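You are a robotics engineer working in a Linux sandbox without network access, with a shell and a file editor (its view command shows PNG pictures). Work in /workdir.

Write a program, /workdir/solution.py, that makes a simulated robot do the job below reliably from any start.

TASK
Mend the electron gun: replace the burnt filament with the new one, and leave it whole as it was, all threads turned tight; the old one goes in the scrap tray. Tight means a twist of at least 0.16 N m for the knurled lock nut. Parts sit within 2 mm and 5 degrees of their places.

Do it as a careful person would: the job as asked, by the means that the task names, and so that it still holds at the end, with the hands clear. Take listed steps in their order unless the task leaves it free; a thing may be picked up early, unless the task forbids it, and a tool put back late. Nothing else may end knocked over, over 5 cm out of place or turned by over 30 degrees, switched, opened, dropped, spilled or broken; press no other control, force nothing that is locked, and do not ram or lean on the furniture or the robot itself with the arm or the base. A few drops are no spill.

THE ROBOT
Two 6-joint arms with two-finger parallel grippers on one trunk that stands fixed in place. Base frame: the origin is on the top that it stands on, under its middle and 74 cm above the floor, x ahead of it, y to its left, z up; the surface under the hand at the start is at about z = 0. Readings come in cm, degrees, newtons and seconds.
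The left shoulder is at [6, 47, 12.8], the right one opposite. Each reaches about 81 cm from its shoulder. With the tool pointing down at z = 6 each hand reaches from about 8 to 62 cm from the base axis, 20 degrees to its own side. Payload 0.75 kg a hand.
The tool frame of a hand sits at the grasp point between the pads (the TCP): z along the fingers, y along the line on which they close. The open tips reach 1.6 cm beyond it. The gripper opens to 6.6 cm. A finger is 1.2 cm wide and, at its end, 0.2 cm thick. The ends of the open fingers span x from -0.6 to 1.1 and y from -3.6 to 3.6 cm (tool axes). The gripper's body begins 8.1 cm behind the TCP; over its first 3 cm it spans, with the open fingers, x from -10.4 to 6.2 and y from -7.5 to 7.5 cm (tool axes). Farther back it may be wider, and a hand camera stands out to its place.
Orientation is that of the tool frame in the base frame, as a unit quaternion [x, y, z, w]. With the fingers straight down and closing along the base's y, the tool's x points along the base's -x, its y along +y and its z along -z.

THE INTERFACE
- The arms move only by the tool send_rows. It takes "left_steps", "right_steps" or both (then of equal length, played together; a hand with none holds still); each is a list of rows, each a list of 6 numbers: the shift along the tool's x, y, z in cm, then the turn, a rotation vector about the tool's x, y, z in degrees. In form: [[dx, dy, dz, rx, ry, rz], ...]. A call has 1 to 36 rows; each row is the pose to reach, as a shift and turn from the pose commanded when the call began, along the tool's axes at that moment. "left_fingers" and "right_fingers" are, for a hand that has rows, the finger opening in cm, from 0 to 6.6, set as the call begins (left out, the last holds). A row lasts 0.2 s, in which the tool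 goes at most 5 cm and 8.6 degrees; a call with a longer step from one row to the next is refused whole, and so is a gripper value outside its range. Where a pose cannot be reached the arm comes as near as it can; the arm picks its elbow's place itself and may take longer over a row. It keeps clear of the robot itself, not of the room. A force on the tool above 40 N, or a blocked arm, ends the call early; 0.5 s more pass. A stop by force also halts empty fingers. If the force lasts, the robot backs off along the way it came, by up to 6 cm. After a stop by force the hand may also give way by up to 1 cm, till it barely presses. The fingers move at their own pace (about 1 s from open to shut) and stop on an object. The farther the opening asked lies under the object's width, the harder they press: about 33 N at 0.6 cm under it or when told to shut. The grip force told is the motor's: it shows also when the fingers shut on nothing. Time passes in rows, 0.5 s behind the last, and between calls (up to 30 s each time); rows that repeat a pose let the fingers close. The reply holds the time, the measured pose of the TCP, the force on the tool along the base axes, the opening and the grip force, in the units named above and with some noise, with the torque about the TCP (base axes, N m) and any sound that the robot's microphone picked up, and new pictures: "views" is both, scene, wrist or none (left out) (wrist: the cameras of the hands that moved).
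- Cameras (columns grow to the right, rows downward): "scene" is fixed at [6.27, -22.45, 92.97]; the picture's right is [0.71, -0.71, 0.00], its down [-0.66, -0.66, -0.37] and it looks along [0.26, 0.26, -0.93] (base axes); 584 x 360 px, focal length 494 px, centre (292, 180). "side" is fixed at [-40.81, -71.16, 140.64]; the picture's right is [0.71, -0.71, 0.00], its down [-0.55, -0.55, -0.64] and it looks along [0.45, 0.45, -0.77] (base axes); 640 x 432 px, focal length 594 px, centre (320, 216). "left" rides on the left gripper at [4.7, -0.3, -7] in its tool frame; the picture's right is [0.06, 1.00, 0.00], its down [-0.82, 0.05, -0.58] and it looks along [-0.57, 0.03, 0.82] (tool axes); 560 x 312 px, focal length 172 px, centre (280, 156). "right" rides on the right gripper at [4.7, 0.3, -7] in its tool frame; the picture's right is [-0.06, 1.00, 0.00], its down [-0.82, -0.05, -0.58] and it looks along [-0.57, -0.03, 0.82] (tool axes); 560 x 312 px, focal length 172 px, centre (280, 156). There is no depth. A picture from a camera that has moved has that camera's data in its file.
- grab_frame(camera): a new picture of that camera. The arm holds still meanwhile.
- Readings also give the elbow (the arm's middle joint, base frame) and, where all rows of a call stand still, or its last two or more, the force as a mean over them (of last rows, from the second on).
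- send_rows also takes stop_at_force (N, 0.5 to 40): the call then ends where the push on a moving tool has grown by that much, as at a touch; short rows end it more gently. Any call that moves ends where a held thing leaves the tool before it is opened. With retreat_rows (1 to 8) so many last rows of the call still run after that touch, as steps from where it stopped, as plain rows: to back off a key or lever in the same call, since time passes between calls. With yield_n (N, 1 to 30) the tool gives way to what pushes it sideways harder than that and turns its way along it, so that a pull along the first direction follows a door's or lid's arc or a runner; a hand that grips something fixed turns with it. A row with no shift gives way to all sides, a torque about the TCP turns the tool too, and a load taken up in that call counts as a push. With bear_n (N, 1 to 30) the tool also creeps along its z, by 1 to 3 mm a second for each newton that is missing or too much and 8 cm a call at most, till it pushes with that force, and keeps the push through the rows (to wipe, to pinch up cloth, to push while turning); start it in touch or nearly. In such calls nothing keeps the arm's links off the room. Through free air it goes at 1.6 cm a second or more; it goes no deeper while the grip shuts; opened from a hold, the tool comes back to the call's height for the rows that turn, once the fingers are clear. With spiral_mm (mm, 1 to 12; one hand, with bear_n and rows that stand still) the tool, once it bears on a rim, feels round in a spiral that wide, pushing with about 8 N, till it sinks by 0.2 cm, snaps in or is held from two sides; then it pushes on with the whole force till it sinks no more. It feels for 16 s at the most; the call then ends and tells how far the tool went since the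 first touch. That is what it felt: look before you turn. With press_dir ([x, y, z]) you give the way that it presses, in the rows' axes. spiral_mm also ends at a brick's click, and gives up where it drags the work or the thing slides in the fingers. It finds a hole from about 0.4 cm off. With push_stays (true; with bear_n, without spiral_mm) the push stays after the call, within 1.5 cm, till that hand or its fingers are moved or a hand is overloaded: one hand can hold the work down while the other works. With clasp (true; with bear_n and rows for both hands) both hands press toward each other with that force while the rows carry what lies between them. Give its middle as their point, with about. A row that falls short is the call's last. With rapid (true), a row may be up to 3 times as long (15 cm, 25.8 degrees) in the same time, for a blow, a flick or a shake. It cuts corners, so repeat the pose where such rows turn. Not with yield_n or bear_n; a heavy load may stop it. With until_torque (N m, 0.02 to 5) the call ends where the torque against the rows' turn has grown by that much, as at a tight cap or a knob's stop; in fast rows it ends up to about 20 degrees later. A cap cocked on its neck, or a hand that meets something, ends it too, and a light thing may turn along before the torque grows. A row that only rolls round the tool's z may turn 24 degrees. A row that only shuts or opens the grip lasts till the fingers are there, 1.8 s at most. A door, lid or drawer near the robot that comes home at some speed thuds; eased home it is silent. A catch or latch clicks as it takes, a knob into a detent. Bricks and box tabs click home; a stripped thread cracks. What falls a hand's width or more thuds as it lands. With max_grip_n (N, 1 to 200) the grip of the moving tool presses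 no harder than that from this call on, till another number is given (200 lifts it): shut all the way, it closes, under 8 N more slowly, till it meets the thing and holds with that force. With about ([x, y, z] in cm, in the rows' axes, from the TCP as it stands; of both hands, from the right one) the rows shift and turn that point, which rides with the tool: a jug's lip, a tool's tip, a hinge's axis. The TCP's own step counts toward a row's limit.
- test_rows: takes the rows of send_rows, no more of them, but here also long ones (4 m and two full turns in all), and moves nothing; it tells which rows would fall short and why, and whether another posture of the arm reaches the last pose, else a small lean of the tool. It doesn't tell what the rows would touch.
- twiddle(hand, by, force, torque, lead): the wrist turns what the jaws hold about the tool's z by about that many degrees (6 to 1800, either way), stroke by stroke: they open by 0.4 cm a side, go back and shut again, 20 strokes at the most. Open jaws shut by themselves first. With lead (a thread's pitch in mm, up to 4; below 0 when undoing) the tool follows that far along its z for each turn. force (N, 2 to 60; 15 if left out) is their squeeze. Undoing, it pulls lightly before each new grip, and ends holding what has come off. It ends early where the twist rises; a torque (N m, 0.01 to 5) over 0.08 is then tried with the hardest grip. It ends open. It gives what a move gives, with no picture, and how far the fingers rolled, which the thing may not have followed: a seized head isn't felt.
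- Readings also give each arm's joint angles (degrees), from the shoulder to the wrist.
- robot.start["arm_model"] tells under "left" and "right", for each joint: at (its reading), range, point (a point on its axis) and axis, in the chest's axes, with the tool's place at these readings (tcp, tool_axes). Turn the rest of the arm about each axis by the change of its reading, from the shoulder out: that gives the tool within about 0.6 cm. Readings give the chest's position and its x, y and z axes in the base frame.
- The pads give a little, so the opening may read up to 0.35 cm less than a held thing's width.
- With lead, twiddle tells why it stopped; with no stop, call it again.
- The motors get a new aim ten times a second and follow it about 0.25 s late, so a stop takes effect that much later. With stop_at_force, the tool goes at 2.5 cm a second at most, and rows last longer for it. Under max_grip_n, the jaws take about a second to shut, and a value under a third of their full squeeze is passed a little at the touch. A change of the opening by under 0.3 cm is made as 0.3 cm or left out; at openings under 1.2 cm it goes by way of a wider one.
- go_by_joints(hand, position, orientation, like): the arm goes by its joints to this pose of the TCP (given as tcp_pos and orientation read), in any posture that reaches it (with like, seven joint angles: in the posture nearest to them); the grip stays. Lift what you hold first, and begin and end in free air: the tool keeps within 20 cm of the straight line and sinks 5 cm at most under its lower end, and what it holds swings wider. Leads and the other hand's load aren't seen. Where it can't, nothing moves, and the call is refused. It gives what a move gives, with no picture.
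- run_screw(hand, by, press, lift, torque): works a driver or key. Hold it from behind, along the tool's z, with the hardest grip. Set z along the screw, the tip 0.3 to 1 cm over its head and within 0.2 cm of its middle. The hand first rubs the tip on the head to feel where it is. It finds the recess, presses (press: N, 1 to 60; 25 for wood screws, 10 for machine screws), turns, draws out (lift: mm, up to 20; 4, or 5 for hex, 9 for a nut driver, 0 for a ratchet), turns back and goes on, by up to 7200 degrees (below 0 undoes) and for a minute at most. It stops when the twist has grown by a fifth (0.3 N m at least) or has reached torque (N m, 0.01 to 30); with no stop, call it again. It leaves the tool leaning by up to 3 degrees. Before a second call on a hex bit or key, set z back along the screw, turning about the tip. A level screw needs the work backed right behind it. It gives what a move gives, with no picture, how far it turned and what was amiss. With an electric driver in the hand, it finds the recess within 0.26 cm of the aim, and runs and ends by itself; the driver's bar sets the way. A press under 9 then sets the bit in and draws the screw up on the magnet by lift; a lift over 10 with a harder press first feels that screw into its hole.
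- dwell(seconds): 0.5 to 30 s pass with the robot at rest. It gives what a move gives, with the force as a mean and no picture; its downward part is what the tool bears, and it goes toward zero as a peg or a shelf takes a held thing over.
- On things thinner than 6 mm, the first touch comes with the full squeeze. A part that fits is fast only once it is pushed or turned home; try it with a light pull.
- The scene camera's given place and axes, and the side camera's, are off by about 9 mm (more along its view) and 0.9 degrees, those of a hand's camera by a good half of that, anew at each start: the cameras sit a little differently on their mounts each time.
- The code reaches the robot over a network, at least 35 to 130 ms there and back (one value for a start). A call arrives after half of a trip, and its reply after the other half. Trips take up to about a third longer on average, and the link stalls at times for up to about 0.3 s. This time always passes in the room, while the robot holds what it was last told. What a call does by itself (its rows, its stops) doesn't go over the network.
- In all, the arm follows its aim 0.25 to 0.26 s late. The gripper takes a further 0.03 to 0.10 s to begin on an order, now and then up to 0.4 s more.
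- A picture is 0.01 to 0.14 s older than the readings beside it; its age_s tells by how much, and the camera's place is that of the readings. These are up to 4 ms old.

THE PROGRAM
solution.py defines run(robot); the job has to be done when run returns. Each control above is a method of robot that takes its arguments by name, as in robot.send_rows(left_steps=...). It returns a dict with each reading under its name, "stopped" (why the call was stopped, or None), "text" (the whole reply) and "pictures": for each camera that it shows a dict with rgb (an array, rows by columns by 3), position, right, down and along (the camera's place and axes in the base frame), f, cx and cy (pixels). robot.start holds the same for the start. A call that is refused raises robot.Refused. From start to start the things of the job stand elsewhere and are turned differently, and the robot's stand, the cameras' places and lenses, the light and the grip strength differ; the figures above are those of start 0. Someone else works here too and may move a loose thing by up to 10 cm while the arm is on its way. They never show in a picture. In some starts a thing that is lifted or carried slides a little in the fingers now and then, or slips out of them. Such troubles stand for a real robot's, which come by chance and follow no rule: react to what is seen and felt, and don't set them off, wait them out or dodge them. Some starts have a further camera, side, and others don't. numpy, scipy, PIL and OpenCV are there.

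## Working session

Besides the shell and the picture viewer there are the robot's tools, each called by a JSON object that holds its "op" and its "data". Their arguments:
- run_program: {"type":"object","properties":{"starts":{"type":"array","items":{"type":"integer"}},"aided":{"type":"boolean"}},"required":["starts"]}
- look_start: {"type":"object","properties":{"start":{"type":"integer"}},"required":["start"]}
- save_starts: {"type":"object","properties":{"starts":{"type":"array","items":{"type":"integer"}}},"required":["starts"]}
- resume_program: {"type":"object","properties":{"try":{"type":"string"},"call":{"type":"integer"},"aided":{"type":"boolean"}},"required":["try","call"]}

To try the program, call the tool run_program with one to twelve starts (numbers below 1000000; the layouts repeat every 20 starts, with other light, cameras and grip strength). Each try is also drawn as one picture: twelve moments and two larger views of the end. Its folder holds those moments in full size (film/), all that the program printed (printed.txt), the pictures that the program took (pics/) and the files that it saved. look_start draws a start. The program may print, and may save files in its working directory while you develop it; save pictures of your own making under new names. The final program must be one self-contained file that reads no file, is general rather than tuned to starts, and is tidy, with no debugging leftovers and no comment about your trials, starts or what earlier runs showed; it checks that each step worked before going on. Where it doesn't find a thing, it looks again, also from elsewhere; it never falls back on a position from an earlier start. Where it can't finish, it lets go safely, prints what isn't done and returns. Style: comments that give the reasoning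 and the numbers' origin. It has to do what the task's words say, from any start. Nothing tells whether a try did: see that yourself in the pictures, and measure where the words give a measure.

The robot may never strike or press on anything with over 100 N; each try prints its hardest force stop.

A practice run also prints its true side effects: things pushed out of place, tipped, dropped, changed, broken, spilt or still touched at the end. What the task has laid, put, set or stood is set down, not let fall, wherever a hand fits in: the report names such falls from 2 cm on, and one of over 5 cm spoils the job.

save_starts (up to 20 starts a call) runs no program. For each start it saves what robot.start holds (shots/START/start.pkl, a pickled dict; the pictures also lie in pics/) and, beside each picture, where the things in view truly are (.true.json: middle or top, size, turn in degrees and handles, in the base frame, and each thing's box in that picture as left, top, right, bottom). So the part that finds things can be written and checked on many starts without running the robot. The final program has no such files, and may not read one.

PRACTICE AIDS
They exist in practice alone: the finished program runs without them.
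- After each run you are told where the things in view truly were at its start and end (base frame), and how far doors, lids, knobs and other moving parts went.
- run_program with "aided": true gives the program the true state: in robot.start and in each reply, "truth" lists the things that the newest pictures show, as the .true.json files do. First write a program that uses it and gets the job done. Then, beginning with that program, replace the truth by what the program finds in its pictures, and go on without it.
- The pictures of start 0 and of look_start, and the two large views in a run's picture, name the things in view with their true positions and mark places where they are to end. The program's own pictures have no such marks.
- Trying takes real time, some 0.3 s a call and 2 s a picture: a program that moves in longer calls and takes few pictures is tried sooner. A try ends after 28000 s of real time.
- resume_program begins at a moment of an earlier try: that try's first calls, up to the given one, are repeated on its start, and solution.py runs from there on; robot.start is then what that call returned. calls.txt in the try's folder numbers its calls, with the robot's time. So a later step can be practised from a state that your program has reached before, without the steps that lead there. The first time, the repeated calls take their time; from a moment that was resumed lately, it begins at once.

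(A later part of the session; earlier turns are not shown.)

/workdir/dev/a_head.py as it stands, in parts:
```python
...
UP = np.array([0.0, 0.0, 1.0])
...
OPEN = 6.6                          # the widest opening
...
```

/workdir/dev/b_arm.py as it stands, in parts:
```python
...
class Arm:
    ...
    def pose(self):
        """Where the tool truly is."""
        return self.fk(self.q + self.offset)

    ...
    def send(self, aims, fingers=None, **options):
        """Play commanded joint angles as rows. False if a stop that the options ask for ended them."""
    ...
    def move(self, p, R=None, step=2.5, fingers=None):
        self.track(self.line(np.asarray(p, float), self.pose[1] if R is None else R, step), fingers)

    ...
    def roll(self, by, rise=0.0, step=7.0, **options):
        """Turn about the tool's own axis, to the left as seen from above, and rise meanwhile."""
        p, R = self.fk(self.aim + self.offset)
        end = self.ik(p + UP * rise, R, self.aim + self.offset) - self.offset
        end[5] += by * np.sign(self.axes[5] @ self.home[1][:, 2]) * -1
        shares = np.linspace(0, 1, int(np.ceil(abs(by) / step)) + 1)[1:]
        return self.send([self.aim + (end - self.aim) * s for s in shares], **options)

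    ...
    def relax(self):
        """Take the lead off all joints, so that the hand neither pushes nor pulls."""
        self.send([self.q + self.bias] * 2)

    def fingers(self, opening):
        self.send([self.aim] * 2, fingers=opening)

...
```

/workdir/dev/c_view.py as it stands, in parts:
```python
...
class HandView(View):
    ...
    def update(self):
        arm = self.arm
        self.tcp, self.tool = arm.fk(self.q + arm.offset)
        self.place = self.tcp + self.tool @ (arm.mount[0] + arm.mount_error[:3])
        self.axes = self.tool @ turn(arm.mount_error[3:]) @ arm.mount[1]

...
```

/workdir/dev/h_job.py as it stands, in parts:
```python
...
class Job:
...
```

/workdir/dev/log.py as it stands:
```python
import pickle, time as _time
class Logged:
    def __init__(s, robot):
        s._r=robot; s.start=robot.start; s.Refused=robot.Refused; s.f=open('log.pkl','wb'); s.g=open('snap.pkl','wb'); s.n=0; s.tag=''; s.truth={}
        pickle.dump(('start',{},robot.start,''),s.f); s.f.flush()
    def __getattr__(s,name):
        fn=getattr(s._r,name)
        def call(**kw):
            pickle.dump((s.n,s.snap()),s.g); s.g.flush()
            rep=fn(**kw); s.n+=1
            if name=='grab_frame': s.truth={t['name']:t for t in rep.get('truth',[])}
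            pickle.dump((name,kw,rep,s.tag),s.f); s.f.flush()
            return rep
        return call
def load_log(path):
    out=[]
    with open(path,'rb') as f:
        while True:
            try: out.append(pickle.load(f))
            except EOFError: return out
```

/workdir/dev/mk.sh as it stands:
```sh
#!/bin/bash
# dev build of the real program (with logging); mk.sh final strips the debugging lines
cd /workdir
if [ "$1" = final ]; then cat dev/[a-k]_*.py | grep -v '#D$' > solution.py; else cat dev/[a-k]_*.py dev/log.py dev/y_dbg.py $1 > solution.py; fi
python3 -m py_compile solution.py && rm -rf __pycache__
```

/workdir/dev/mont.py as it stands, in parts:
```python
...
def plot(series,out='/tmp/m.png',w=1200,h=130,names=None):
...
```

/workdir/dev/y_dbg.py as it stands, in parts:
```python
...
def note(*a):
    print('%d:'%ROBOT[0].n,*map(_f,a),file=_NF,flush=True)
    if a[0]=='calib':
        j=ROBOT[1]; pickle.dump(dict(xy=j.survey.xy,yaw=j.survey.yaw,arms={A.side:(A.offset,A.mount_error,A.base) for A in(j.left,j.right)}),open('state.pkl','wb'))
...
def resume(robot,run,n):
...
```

```bash
cd /workdir; cat runs/019*/notes.txt
```

```text
529: 0 [-0.01 0.20 8.56] 5.17 [0.20 0.20 0.40] 0.16 [('grid cap', 8.5, 112.0), ('knurled l', 7.6, -13.0)]
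535: 1 [0.08 0.05 8.50] 5.17 [2.60 4.40 1.80] 0.10 [('grid cap', 8.5, 112.0), ('knurled l', 7.5, 76.0)]
541: 2 [0.06 0.10 8.43] 5.17 [0.70 -0.90 -1.00] 0.15 [('grid cap', 8.5, 112.0), ('knurled l', 7.5, 166.0)]
547: 3 [0.01 0.15 8.57] 5.19 [-1.90 -7.80 0.20] 0.12 [('grid cap', 8.5, 112.0), ('knurled l', 7.4, -104.0)]
553: 4 [0.02 0.11 8.52] 5.17 [-1.60 -10.20 0.40] 0.18 [('grid cap', 8.5, 112.0), ('knurled l', 7.3, -13.0)]
686: ramp 2.00 73.3/-0.0/0.13 75.3/-0.0/0.10 77.3/-0.0/0.12 79.0/0.3/0.11 81.1/0.2/0.10 83.1/0.2/0.09 85.1/0.2/0.11 87.0/0.3/0.09 89.0/0.3/0.13 90.9/0.4/0.12 93.1/0.2/0.18 95.2/0.1/0.14 97.4/-0.1/0.12 99.1/0.2/0.07 101.1/0.2/0.17 103.2/0.1/0.10 105.1/0.2/0.13 107.1/0.2/0.12 109.1/0.2/0.13 111.2/0.1/0.10 113.3/-0.0/0.12 115.2/0.1/0.14 117.2/0.1/0.15 119.2/0.1/0.12 121.0/0.3/0.14
687: 5.17 [('grid cap', 8.5, 112.0), ('knurled l', 7.2, 86.0)]
717: ramp -0.50 119.2/-0.9/-0.11 118.7/-0.9/-0.16 118.1/-0.8/-0.19 117.7/-0.9/-0.16 117.2/-0.9/-0.17 116.7/-0.9/-0.14 116.1/-0.8/-0.15 115.8/-1.0/-0.17 114.9/-0.6/-0.13 114.6/-0.8/-0.12 114.2/-0.9/-0.12 113.9/-1.1/-0.15 112.8/-0.5/-0.15 112.8/-1.0/-0.08 112.3/-1.0/-0.14 111.6/-0.8/-0.11 110.9/-0.6/-0.09 110.6/-0.8/-0.15 110.3/-1.0/-0.15 109.3/-0.5/-0.14 109.0/-0.7/-0.17 108.4/-0.6/-0.15 108.0/-0.7/-0.18 107.6/-0.8/-0.17 107.0/-0.7/-0.13
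718: 5.17 [('grid cap', 8.5, 112.0), ('knurled l', 7.2, 100.0)]
778: ramp 0.50 124.3/-0.0/0.11 124.8/-0.0/0.14 125.3/-0.0/0.11 125.7/0.1/0.12 126.2/0.1/0.14 126.7/0.1/0.14 127.3/-0.0/0.15 127.8/-0.0/0.12 128.3/-0.0/0.13 128.7/0.1/0.11 129.1/0.2/0.13 130.0/-0.2/0.14 130.4/-0.1/0.14 130.9/-0.1/0.13 131.3/-0.0/0.12 131.8/-0.0/0.12 132.2/0.1/0.12 132.8/-0.0/0.15 133.4/-0.1/0.14 133.8/-0.0/0.19 134.2/0.1/0.20 134.6/0.2/0.12 135.3/-0.0/0.16 135.7/0.1/0.16 135.8/0.5/0.14
779: 5.17 [('grid cap', 8.5, 112.0), ('knurled l', 7.2, 71.0)]
809: ramp -0.50 134.3/-1.0/-0.12 133.7/-0.9/-0.14 133.1/-0.8/-0.15 132.5/-0.7/-0.11 132.2/-0.9/-0.19 131.6/-0.8/-0.15 131.0/-0.7/-0.12 130.6/-0.8/-0.19 130.1/-0.8/-0.13 129.6/-0.8/-0.12 129.3/-1.0/-0.16 128.3/-0.5/-0.13 127.7/-0.4/-0.13 127.7/-0.9/-0.14 127.5/-1.2/-0.17 126.3/-0.5/-0.11 126.3/-1.0/-0.14 125.4/-0.6/-0.14 124.8/-0.5/-0.12 124.5/-0.7/-0.17 123.7/-0.4/-0.14 123.5/-0.7/-0.12 123.1/-0.8/-0.17 122.7/-0.9/-0.13 122.2/-0.9/-0.11
810: 5.17 [('grid cap', 8.5, 112.0), ('knurled l', 7.2, 85.0)]
870: ramp 0.50 139.2/0.1/0.13 139.4/0.4/0.16 140.4/-0.1/0.11 141.0/-0.2/0.17 141.4/-0.1/0.14 141.8/-0.0/0.16 142.2/0.1/0.12 142.6/0.2/0.20 142.8/0.5/0.15 143.4/0.4/0.14 144.1/0.2/0.16 145.1/-0.3/0.10 145.1/0.2/0.12 145.3/0.5/0.14 145.8/0.5/0.21 146.3/0.5/0.27 146.8/0.5/0.25 147.4/0.4/0.29 148.0/0.3/0.28 148.1/0.7/0.16 148.8/0.5/0.25 149.3/0.5/0.28 150.2/0.1/0.29 150.3/0.5/0.19 150.8/0.5/0.27
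871: 5.17 [('grid cap', 8.5, 107.0), ('knurled l', 7.2, 56.0)]
891: ramp -1.00 150.8/-0.5/-0.15 150.2/-0.9/-0.28 149.4/-1.1/-0.26 148.6/-1.3/-0.33 147.4/-1.1/-0.29 146.5/-1.2/-0.27 145.3/-1.0/-0.27 144.5/-1.2/-0.23 143.4/-1.1/-0.31 142.4/-1.1/-0.26 141.3/-1.0/-0.34 140.5/-1.2/-0.28 139.4/-1.1/-0.29 138.3/-1.0/-0.26 137.5/-1.2/-0.33 136.4/-1.1/-0.33 135.6/-1.3/-0.25 134.6/-1.3/-0.31 133.4/-1.1/-0.28 132.7/-1.4/-0.25
892: 5.17 [('grid cap', 8.5, 124.0), ('knurled l', 7.2, 74.0)]
937: ramp 1.00 151.8/0.5/0.33 152.8/0.5/0.31 153.9/0.4/0.40 154.8/0.5/0.36 155.9/0.4/0.34 156.9/0.4/0.38 157.6/0.7/0.28 158.8/0.5/0.29 159.7/0.6/0.32 160.6/0.7/0.34 161.5/0.8/0.33 162.6/0.7/0.40 163.7/0.6/0.36 164.6/0.7/0.30 165.5/0.8/0.34 166.5/0.8/0.39 167.5/0.8/0.35 168.5/0.8/0.35 169.5/0.8/0.45 170.5/0.8/0.40 171.4/0.9/0.35 172.6/0.7/0.46 173.5/0.8/0.40 174.3/1.0/0.38 174.6/1.7/0.28
938: 5.17 [('grid cap', 8.5, 84.0), ('knurled l', 7.2, 33.0)]
958: ramp -1.00 174.9/0.4/0.27 174.9/-0.6/-0.12 174.1/-0.8/-0.28 173.5/-1.2/-0.26 172.5/-1.2/-0.28 171.3/-1.0/-0.28 170.5/-1.2/-0.25 169.4/-1.1/-0.26 168.3/-1.0/-0.35 167.5/-1.2/-0.25 166.4/-1.1/-0.30 165.4/-1.1/-0.32 164.4/-1.1/-0.32 163.6/-1.3/-0.28 162.3/-1.0/-0.27 161.3/-1.0/-0.38 160.4/-1.1/-0.25 159.4/-1.1/-0.28 158.4/-1.1/-0.37 157.4/-1.1/-0.32
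959: 5.17 [('grid cap', 8.5, 99.0), ('knurled l', 7.2, 49.0)]
```

```bash
cd /workdir; python3 - <<'E'
import sys; sys.path.insert(0,'/workdir/dev')
from log import *; from mont import plot
import numpy as np
L=load_log('runs/019_start1/log.pkl')
S=[]
for k,(n,kw,rep,t) in enumerate(L):
    if n=='send_rows':
        o=[l for l in rep['text'].split('\n') if not l.startswith(('left','right','chest','t:'))]
        if o: print(k,o)
        if k>35: S.append((rep['right_joint angles'][6],rep['right_ft_torque'][2],rep['right_tcp_pos'][2],rep['right_width'],rep['right_force'][2]))
S=np.array(S); plot(list(S.T),names=['j7','tq','z','w','fz'])
print(L[-5][2]['text'][-900:])
print([t for t in L[-3][2].get('truth',[]) if 'nut' in t['name']])
for r in ('017_start0','018_start1','018_start2','018_start3','018_start6'):
    L=load_log(f'runs/{r}/log.pkl'); print(r,[(k,l) for k,(n,kw,rep,t) in enumerate(L) for l in rep.get('text','').split('\n') if 'sound' in l or 'microphone' in l][:10])
E
```

```text
t: 1502.0
left_tcp_pos: [21.34, 38.81, 25.14]
left_orientation: [0.02, 1.0, -0.001, -0.003]
left_force: [-0.2, 0.6, -0.7]
left_mean force: [0.3, -0.17, -0.04]
left_ft_torque: [0.01, -0.01, -0.01]
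left_width: 3.54
left_grip_force: 0.0
left_joint angles: [27.8, -34.7, 0.0, 116.5, 0.3, 98.5, 25.5]
left_elbow: [-4.8, 52.71, 40.92]
right_tcp_pos: [22.79, -0.25, 8.72]
right_orientation: [0.703, 0.711, -0.01, -0.012]
right_force: [-1.1, -3.6, 0.2]
right_mean force: [-1.48, -2.91, 0.16]
right_ft_torque: [0.22, 0.03, -0.37]
right_width: 5.17
right_grip_force: 31.7
right_joint angles: [69.6, 31.1, 0.0, 71.9, 1.8, 77.5, 158.4]
right_elbow: [13.18, -27.7, 35.38]
right joints allow a turn about the tool's z of: [10.0, -330.0]
chest position: [-0.01, 0.01, 12.82]
chest axes: [[1.0, 0.0, 0.0], [0.0, 1.0, 0.0], [0.0, 0.0, 1.0]]
[{'name': 'knurled lock nut', 'centre': [23.0, -0.5, 7.2], 'size': [5.4, 5.4, 1.8], 'yaw': 49.0, 'tilt': 0, 'foot_top_z': [6.3, 8.1]}]
017_start0 []
018_start1 []
018_start2 []
018_start3 []
018_start6 []
```

View /tmp/m.png

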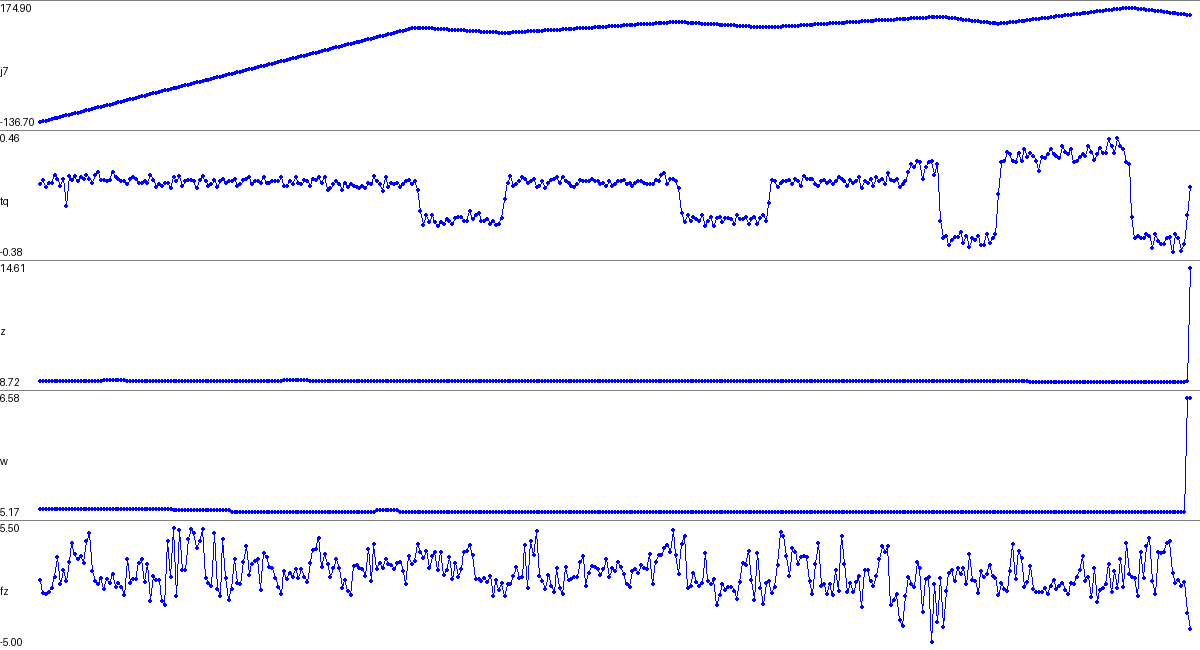

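```bash
cd /workdir; cat > /tmp/xc.py <<'E'
def tools(robot,arm):
    def odd(): return [l for l in arm.reply['text'].split('\n') if not l.startswith(('left','right','chest','t:'))]
    def yaw():
        r=robot.grab_frame(camera='right'); return [(t['name'][:4],t['centre'][2],t['yaw']) for t in r['truth'] if t['name'] in('knurled lock nut','grid cap')]
    def ramp(step,n,lim):
        out=[]
        for k in range(n):
            arm.send([arm.aim+np.eye(6)[5]*step]*2); out.append((arm.q[5],arm.torque[2]))
            if odd(): note(odd())
            if abs(arm.torque[2])>lim: break
        note('ramp',step,'%.1f..%.1f'%(out[0][0],out[-1][0]),*('%.0f'%(100*o[1]) for o in out)); note(arm.width,yaw())
    return odd,yaw,ramp
E
cat /tmp/xc.py - > /tmp/x1.py <<'E'
def run(robot):
    robot=Logged(robot); j=resume(robot,'018_start1',124); arm=j.right; odd,yaw,ramp=tools(robot,arm)
    arm.relax(); note(yaw(),arm.q[5]); arm.fingers(OPEN); arm.roll(130,step=20); arm.fingers(0)
    ramp(-1,50,2); ramp(1,80,.45); ramp(-1,40,2); ramp(1,100,.9); ramp(-1,40,2); ramp(1,120,2.5); ramp(-1,40,2)
    arm.fingers(OPEN); arm.move(arm.pose[0]+UP*6)
E
dev/mk.sh /tmp/x1.py
```

```text
(no output)
```

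{"op": "resume_program", "data": {"try": "018_start1", "call": 124, "aided": true}}

```text
start 1: the program crashed; ended at 545 s after 318 calls; force stops 0; side effects: none; picture: runs/020_start1/film.png
truly, at the start (base frame, cm): new filament middle [32.3, -2.4, 1.5], turned -5.0 degrees; dust cap middle [23.0, -0.5, 9.3], turned -90.0 degrees; knurled lock nut middle [23.0, -0.5, 7.3], turned -90.0 degrees; scrap top [36.0, 22.6, 0.4], turned -84.0 degrees; leaflet middle [53.5, -10.6, 13.3], turned -84.0 degrees; filament holder middle [23.1, 17.3, 0.8], turned -82.0 degrees; scrap tray middle [36.0, 22.6, 1.3], turned -84.0 degrees
truly, at the end (base frame, cm): new filament middle [32.3, -2.4, 1.5], turned -5.0 degrees; grid cap middle [23.0, -0.5, 8.5], turned -90.0 degrees; dust cap middle [21.6, -13.5, 1.1], turned -90.0 degrees; knurled lock nut middle [23.0, -0.5, 7.3], turned -90.0 degrees; scrap top [36.0, 22.6, 0.4], turned -84.0 degrees; filament holder middle [23.1, 17.3, 0.8], turned -82.0 degrees; scrap tray middle [36.0, 22.6, 1.3], turned -84.0 degrees; leaflet middle [53.5, -10.6, 13.3], turned -84.0 degrees; curing box door middle [45.7, 73.9, 25.2], turned to 0.0 degrees (shut 0.0, open 110.0); curing box middle [35.1, 77.0, 24.5], turned 90.0 degrees
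truly, parts that move: curing box door turns from 0 (shut) to 110 (open) degrees: 0 at the start, 0 to 0 on the way, 0 at the end
Traceback (most recent call last):
  File "solution.py", line 1386, in run
    ramp(-1,50,2); ramp(1,80,.45); ramp(-1,40,2); ramp(1,100,.9); ramp(-1,40,2); ramp(1,120,2.5); ramp(-1,40,2)
                                                                                 ~~~~^^^^^^^^^^^
  File "solution.py", line 1378, in ramp
    arm.send([arm.aim+np.eye(6)[5]*step]*2); out.append((arm.q[5],arm.torque[2]))
    ~~~~~~~~^^^^^^^^^^^^^^^^^^^^^^^^^^^^^^^
  File "solution.py", line 155, in send
    raise Dropped(f"the part left the {self.side} hand")
<run_path>.Dropped: the part left the right hand
```

```bash
cd /workdir; cat runs/020*/notes.txt; cat /tmp/xc.py - > /tmp/x1.py <<'E'
def run(robot):
    robot=Logged(robot); now=robot.start; robot.start=load_log('/workdir/runs/018_start1/log.pkl')[0][2]
    j=Job(robot); arm=j.right; arm.__dict__.update(dict(load_log('/workdir/runs/019_start1/snap.pkl'))[937]['arms']['right']); odd,yaw,ramp=tools(robot,arm)
    arm.relax(); arm.fingers(OPEN); arm.roll(300,step=20); arm.fingers(0)
    ramp(3,90,2.5); ramp(-2,40,2)
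    arm.fingers(OPEN); arm.move(arm.pose[0]+UP*6)
E
dev/mk.sh /tmp/x1.py; sed -n '410,420p' runs/019_start1/calls.txt; tail -1 runs/019_start1/calls.txt
```

```text
126: [('grid', 8.5, -90.0), ('knur', 7.3, -90.0)] 161.30
179: ramp -1 31.1..-18.3 -19 -13 -27 -39 -43 -43 -42 -41 -40 -43 -41 -40 -36 -13 -15 -15 -18 -17 -16 -14 -17 -14 -25 -21 -22 -21 -18 -14 -18 -19 -15 -15 -13 -12 -15 -12 -17 -13 -12 -17 -10 -13 -12 -12 -17 -14 -16 -12 -11 -17
180: 5.17 [('grid', 8.5, -90.0), ('knur', 7.3, -43.0)]
228: ramp 1 -18.2..28.2 13 17 13 14 17 14 15 10 12 12 13 13 13 16 12 13 16 14 15 12 20 21 20 24 27 23 28 25 14 14 15 12 11 11 13 13 15 17 40 44 40 40 42 42 42 39 43 58
229: 5.17 [('grid', 8.5, -90.0), ('knur', 7.3, -90.0)]
269: ramp -1 28.2..-10.3 11 -37 -40 -45 -46 -43 -45 -39 -41 -37 -41 -13 -14 -13 -13 -13 -14 -14 -10 -15 -26 -24 -25 -26 -22 -21 -14 -17 -16 -9 -12 -13 -14 -12 -14 -11 -17 -12 -14 -15
270: 5.16 [('grid', 8.5, -90.0), ('knur', 7.3, -52.0)]
315: ramp 1 -10.3..32.3 15 19 10 10 15 16 14 17 15 19 14 12 15 21 21 20 21 24 24 28 10 15 14 19 12 12 16 19 14 31 39 41 39 41 40 42 42 40 36 61 86 84 89 86 94
316: 5.22 [('grid', 8.5, -90.0), ('knur', 7.3, -90.0)]
356: ramp -1 32.3..-5.4 54 2 -12 -19 -17 -32 -43 -41 -39 -39 -39 -41 -41 -37 -38 -38 -15 -15 -13 -13 -9 -17 -13 -11 -11 -26 -21 -22 -20 -18 -17 -16 -16 -13 -10 -8 -11 -14 -14 -11
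357: 5.16 [('grid', 8.5, -90.0), ('knur', 7.3, -56.0)]
410 765.6 s send_rows
411 766.8 s send_rows
412 768.0 s send_rows
413 769.2 s send_rows
414 770.4 s send_rows
415 771.4 s send_rows
416 772.6 s send_rows
417 775.4 s send_rows
418 777.4 s send_rows
419 777.5 s grab_frame
420 779.5 s send_rows
961 1506.7 s send_rows
```

```bash
cd /workdir && ls -la dev && wc -l dev/*.py && cat dev/mk.sh
```

```text
total 132
drwxr-xr-x 3 agent agent  4096 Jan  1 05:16 .
drwxr-xr-x 7 agent agent  4096 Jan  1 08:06 ..
-rw-r--r-- 1 agent agent  1326 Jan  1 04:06 a_head.py
-rw-r--r-- 1 agent agent 12036 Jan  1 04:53 b_arm.py
-rwxr-xr-x 1 agent agent   124 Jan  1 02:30 build.sh
-rw-r--r-- 1 agent agent  6461 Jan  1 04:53 c_view.py
-rw-r--r-- 1 agent agent  7926 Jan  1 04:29 d_shape.py
-rw-r--r-- 1 agent agent  2012 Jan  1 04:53 e_parts.py
-rw-r--r-- 1 agent agent  6439 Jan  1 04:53 f_calib.py
-rw-r--r-- 1 agent agent  5248 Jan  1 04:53 g_room.py
-rw-r--r-- 1 agent agent 22488 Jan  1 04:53 h_job.py
-rw-r--r-- 1 agent agent  1740 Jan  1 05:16 holdcheck.py
-rw-r--r-- 1 agent agent    70 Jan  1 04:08 k_run.py
-rw-r--r-- 1 agent agent   814 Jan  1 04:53 log.py
-rwxr-xr-x 1 agent agent   312 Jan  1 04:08 mk.sh
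-rw-r--r-- 1 agent agent  1552 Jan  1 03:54 mont.py
drwxr-xr-x 2 agent agent  4096 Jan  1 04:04 old
-rw-r--r-- 1 agent agent  1982 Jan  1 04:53 replay.py
-rw-r--r-- 1 agent agent   558 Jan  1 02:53 tags.py
-rw-r--r-- 1 agent agent   724 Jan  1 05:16 trace.py
-rw-r--r-- 1 agent agent  3519 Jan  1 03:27 x_dev.py
-rw-r--r-- 1 agent agent  2944 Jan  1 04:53 y_dbg.py
   53 dev/a_head.py
  234 dev/b_arm.py
  134 dev/c_view.py
  158 dev/d_shape.py
   37 dev/e_parts.py
  119 dev/f_calib.py
  101 dev/g_room.py
  456 dev/h_job.py
   26 dev/holdcheck.py
    5 dev/k_run.py
   20 dev/log.py
   27 dev/mont.py
   30 dev/replay.py
    7 dev/tags.py
   13 dev/trace.py
   50 dev/x_dev.py
   53 dev/y_dbg.py
 1523 total
#!/bin/bash
# dev build of the real program (with logging); mk.sh final strips the debugging lines
cd /workdir
if [ "$1" = final ]; then cat dev/[a-k]_*.py | grep -v '#D$' > solution.py; else cat dev/[a-k]_*.py dev/log.py dev/y_dbg.py $1 > solution.py; fi
python3 -m py_compile solution.py && rm -rf __pycache__
```

```bash
cd /workdir && cat dev/a_head.py dev/b_arm.py
```

```text
import itertools

import cv2
import numpy as np
from scipy import ndimage
from scipy.optimize import least_squares
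from scipy.spatial.transform import Rotation

UP = np.array([0.0, 0.0, 1.0])
DOWN = np.diag([-1.0, 1.0, -1.0])   # tool axes with the fingers down, closing along y
TIP = 1.6                           # the fingertips reach this far beyond the TCP
OPEN = 6.6                          # the widest opening


class Trouble(Exception):
    """A step did not work."""


class Dropped(Trouble):
    """The held part left the fingers."""


def turn(rotvec):
    """Rotation matrix of a rotation vector in degrees."""
    return cv2.Rodrigues(np.radians(np.asarray(rotvec, float)))[0]


def angles(matrix):
    """Rotation vector, in degrees, of a rotation matrix."""
    return Rotation.from_matrix(matrix).as_rotvec(degrees=True)


def upright(yaw):
    """Tool axes with the fingers down and the hand camera looking towards `yaw`."""
    return turn(UP * yaw) @ DOWN


def heading(R):
    """The yaw of tool axes, as `upright` takes it."""
    return np.degrees(np.arctan2(-R[0, 1], R[1, 1]))


def unit(v):
    return v / np.linalg.norm(v, axis=-1, keepdims=True)


def wrap(angle, period=360.0):
    return (angle + period / 2) % period - period / 2


def at(xy, z):
    return np.array([xy[0], xy[1], z], float)


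# ------------------------------------------------------------------ the arms

class Arm:
    """One arm, steered in joint space so that friction and offsets can be made up for."""

    JOINTS = [0, 1, 3, 4, 5, 6]     # the third of the seven readings is a dummy
    # A joint trails its aim by this many degrees while it slides (friction over stiffness).
    SLACK = np.array([0.23, 0.58, 0.42, 0.15, 0.12, 0.25])
    # The joints' travel in an approach: well over their slack, and nearly straight down.
    STROKE = np.array([0.8, 1.2, 1.4, 0.8, -2.6, 1.2])

    def __init__(self, robot, side):
        self.robot, self.side = robot, side
        self.sign = 1 if side == "right" else -1
        model = robot.start["arm_model"][side]
        chest = at((0, 0), robot.start["chest position"][2])
        self.zero = np.array(model["at"])[self.JOINTS]
        self.limits = np.array(model["range"])[self.JOINTS]
        self.axes = unit(np.array(model["axis"])[self.JOINTS])
        self.points = np.array(model["point"])[self.JOINTS] + chest
        self.home = np.array(model["tcp"]) + chest, Rotation.from_matrix(np.array(model["tool_axes"]).T).as_matrix()
        self.offset = np.zeros(6)               # true joint angle minus its reading
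        self.base = np.zeros(3)                 # how far the shoulder is from where it is told
        self.take(robot.start)
        self.aim = self.q.copy()                # the commanded pose, as joint angles
        self.bias = np.zeros(6)                 # aim minus angle at which a joint feels no pull
        self.trim = np.zeros(6)                 # what the last approaches fell short by
        picture = robot.start["pictures"][side]
        p, R = self.home
        self.mount = R.T @ (picture["position"] - p), R.T @ camera_axes(picture)
        self.mount_error = np.zeros(6)          # the camera's shift and turn, in tool axes

    def fk(self, q, jacobian=False):
        R, t, lines = np.eye(3), self.base, []
        for axis, point, angle in zip(self.axes, self.points, q - self.zero):
            lines.append((R @ axis, R @ point + t))
            step = turn(axis * angle)
            t = t + R @ (point - step @ point)
            R = R @ step
        p = R @ self.home[0] + t
        if not jacobian:
            return p, R @ self.home[1]
        axes, points = np.array(lines).transpose(1, 0, 2)
        return p, R @ self.home[1], np.vstack([np.radians(np.cross(axes, p - points)).T, axes.T])

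    def ik(self, p, R, q):
        """Joint angles near q that give the pose, or None."""
        q = np.array(q, float)
        for _ in range(40):
            here, axes, J = self.fk(q, True)
            miss = np.r_[p - here, angles(R @ axes.T)]
            if np.abs(miss).max() < 1e-3:
                return q
            step = np.linalg.solve(J.T @ J + 1e-6 * np.eye(6), J.T @ miss)
            q += step / max(1.0, np.abs(step).max() / 15)
        return None

    def take(self, reply):
        """Keep a reply's readings. The TCP is told more finely than the joints, so it sets q."""
        self.reply = reply
        q = np.array(reply[self.side + "_joint angles"])[self.JOINTS]
        p, R, J = self.fk(q, True)
        self.q = q + np.linalg.solve(J[:3].T @ J[:3] + 0.1 * np.eye(6),
                                     J[:3].T @ (self.base + reply[self.side + "_tcp_pos"] - p))
        self.force = np.array(reply.get(self.side + "_mean force", reply[self.side + "_force"]))
        self.torque = np.array(reply[self.side + "_ft_torque"])
        self.width = reply[self.side + "_width"]

    @property
    def pose(self):
        """Where the tool truly is."""
        return self.fk(self.q + self.offset)

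    def solve(self, p, R, seed=None):
        """Joint readings at which the tool truly has this pose, or None if out of reach."""
        q = self.ik(p, R, (self.q if seed is None else seed) + self.offset)
        if q is None:
            return None
        q = q - self.offset
        q[5] = wrap(q[5])
        # Below 22 degrees the elbow is nearly stretched and the rows start to fall short.
        if q[2] < 22 or (q < self.limits[:, 0] + 3).any() or (q > self.limits[:, 1] - 3).any():
            return None
        return q

    def send(self, aims, fingers=None, **options):
        """Play commanded joint angles as rows. False if a stop that the options ask for ended them."""
        for first in range(0, len(aims), 36):
            p0, R0 = self.fk(self.aim)
            batch = aims[first:first + 36]
            rows = [np.r_[R0.T @ (p - p0), angles(R0.T @ R)].tolist() for p, R in map(self.fk, batch)]
            call = {self.side + "_steps": rows, **options}
            if fingers is not None and first == 0:
                call[self.side + "_fingers"] = float(min(fingers, OPEN))
            self.take(self.robot.send_rows(**call))
            why = self.reply["stopped"] or ("out of reach" if "out of reach" in self.reply["text"] else None)
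            if why:
                # After a stop the robot takes the measured pose as the commanded one.
                self.aim, self.bias, self.trim = self.q.copy(), np.zeros(6), np.zeros(6)
                if "left the tool" in why:
                    raise Dropped(f"the part left the {self.side} hand")
                if options:
                    return False
                raise Trouble(f"the {self.side} arm was stopped: {why}")
            self.aim = np.array(batch[-1])
        return True

    def track(self, path, fingers=None):
        """Lead the joints along a path: each aim runs ahead by the slack of the way it moves."""
        start, lead, aims = self.q, self.aim - self.q, []
        way = np.zeros(6)
        for k, q in enumerate(path):
            ahead = path[min(k + 2, len(path) - 1)] - (path[k - 1] if k else start)
            way = np.where(np.abs(ahead) > 0.05, np.sign(ahead), way)
            new = self.bias + way * self.SLACK
            if k == 0 and np.abs(new - lead).max() > 0.5:
                aims.append(start + lead + 0.8 * (new - lead))      # take up the slack first
            aims.append(q + new)
        self.send(aims + aims[-1:], fingers)
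        slid = np.abs(path[-1] - path[max(0, len(path) - 5)]) > 0.4
        self.bias += slid * 0.5 * np.clip(path[-1] - self.q, -0.5, 0.5)

    def line(self, p, R, step=2.5):
        """Joint path of a straight move that eases out, which makes its end repeatable."""
        goal, (p0, R0) = self.solve(p, R), self.pose
        if goal is None:
            raise Trouble(f"the {self.side} arm cannot reach {np.round(p, 1)}")
        # The roll is counted on the last joint, so that it goes the way that has room.
        roll = goal[5] - self.q[5]
        unrolled = self.fk(np.r_[goal[:5], self.q[5]] + self.offset)[1]
        swing = angles(unrolled @ R0.T)
        length = max(np.linalg.norm(p - p0) / step, (np.linalg.norm(swing) + abs(roll)) / 7)
        speeds = [0.5] + [1.0] * int(np.ceil(length - 2)) + [0.75, 0.5, 0.25, 0.08]
        path, q = [], self.q
        for share in np.cumsum(speeds) / np.sum(speeds):
            q = self.ik(p0 + share * (p - p0), turn(swing * share) @ R0, q + self.offset)
            if q is None or q[2] < 16:
                raise Trouble(f"the {self.side} arm cannot go straight to {np.round(p, 1)}")
            q = q - self.offset
            path.append(q + [0, 0, 0, 0, 0, share * roll])
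        return path

    def move(self, p, R=None, step=2.5, fingers=None):
        self.track(self.line(np.asarray(p, float), self.pose[1] if R is None else R, step), fingers)

    def sinking(self):
        """The turn of the shoulder alone that sinks the tool by 1 cm (and tips it by about a degree)."""
        return -np.eye(6)[1] / self.fk(self.q, True)[2][2, 1]

    def approach(self, p, R, above=0.0, within=0.04, tries=8):
        """Come to rest where the shoulder alone can sink the tool by `above` cm onto a pose.

        Small steps make the joints stick and slip by a millimetre, but the same eased stroke,
        in which every joint slides, ends alike to 0.3 mm. It starts about 2 cm higher, and is
        repeated with the miss taken off until that is small enough.
        """
        goal = self.solve(p, R)
        if goal is None:
            raise Trouble(f"the {self.side} arm cannot reach {np.round(p, 1)}")
        start = goal - above * self.sinking()
        slack = self.SLACK * np.sign(self.STROKE)
        for attempt in range(tries):
            back = self.line(*self.fk(start - self.STROKE + self.offset))
            aims = [q + self.bias - slack * min(1, (k + 1) / 2) for k, q in enumerate(back)]
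            aims += [start - self.STROKE * s ** 2 + self.bias + slack + self.trim
                     for s in np.r_[np.linspace(1, 0, 10), 0]]
            self.send(aims)
            self.trim += (0.8 if attempt == 0 else 0.5) * np.clip(start - self.q, -0.7, 0.7)
            miss = self.landing(p[2]) - p
            if np.linalg.norm(miss) < within and abs(self.q[1] - start[1]) < 0.3:
                break
        self.tries = attempt + 1  #D
        return miss

    def landing(self, z):
        """Where the shoulder alone would bring the TCP at the height z."""
        return self.fk(self.q + self.offset + self.sinking() * (self.pose[0][2] - z))[0]

    def roll(self, by, rise=0.0, step=7.0, **options):
        """Turn about the tool's own axis, to the left as seen from above, and rise meanwhile."""
        p, R = self.fk(self.aim + self.offset)
        end = self.ik(p + UP * rise, R, self.aim + self.offset) - self.offset
        end[5] += by * np.sign(self.axes[5] @ self.home[1][:, 2]) * -1
        shares = np.linspace(0, 1, int(np.ceil(abs(by) / step)) + 1)[1:]
        return self.send([self.aim + (end - self.aim) * s for s in shares], **options)

    def shift(self, by, step=0.25):
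        """Go on by a short way with the lead of the joints kept as it is."""
        p, R = self.fk(self.aim + self.offset)
        count = int(np.ceil(np.linalg.norm(by) / step)) + 1
        shares = 1 - np.linspace(1, 0, count + 1)[1:] ** 1.5
        self.send([self.ik(p + s * np.asarray(by), R, self.aim + self.offset) - self.offset for s in shares])

    def lower(self, z, step=0.15):
        """Sink till the TCP is at z or something bears it. True if it is borne.

        Only the shoulder moves; friction holds the other joints, so the tool doesn't jitter
        sideways. The arm gives 1 mm under 2 N, so a touch shows as a lag and a rise of the force.
        """
        start, down, sent, free = self.pose[0][2], self.sinking(), 0.0, None
        aim = np.where(down != 0, self.aim, self.q + self.bias)
        self.send([aim] * 2)
        self.log = []  #D
        while self.pose[0][2] > z + 0.03 and sent < start - z + 0.8:
            free = self.force[2] if free is None else free
            sent += step
            self.send([aim + down * (sent - step * share) for share in (0.4, 0, 0)])
            lag = sent - (start - self.pose[0][2])
            self.log.append((self.pose[0][2], lag, self.force[2]))  #D
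            if lag > 0.2 and self.force[2] - free > 3.0 or lag > 0.55:
                return True
            if lag < 0.1:
                free = (free + self.force[2]) / 2
        return False

    def tug(self, by=0.25):
        """Pull upward, with 5 N if the held thing is fast. True if it comes along."""
        (p, R), start = self.pose, self.q
        way = self.solve(p + UP * by, R) - start
        lead = self.bias + np.sign(way) * self.SLACK * (np.abs(way) > 0.05)
        self.send([start + lead + way * share for share in (0, 0.5, 1, 1)])
        return self.pose[0][2] - p[2] > by / 2

    def relax(self):
        """Take the lead off all joints, so that the hand neither pushes nor pulls."""
        self.send([self.q + self.bias] * 2)

    def fingers(self, opening):
        self.send([self.aim] * 2, fingers=opening)

    def look(self):
        return HandView(self.robot.grab_frame(camera=self.side)["pictures"][self.side], self)
```

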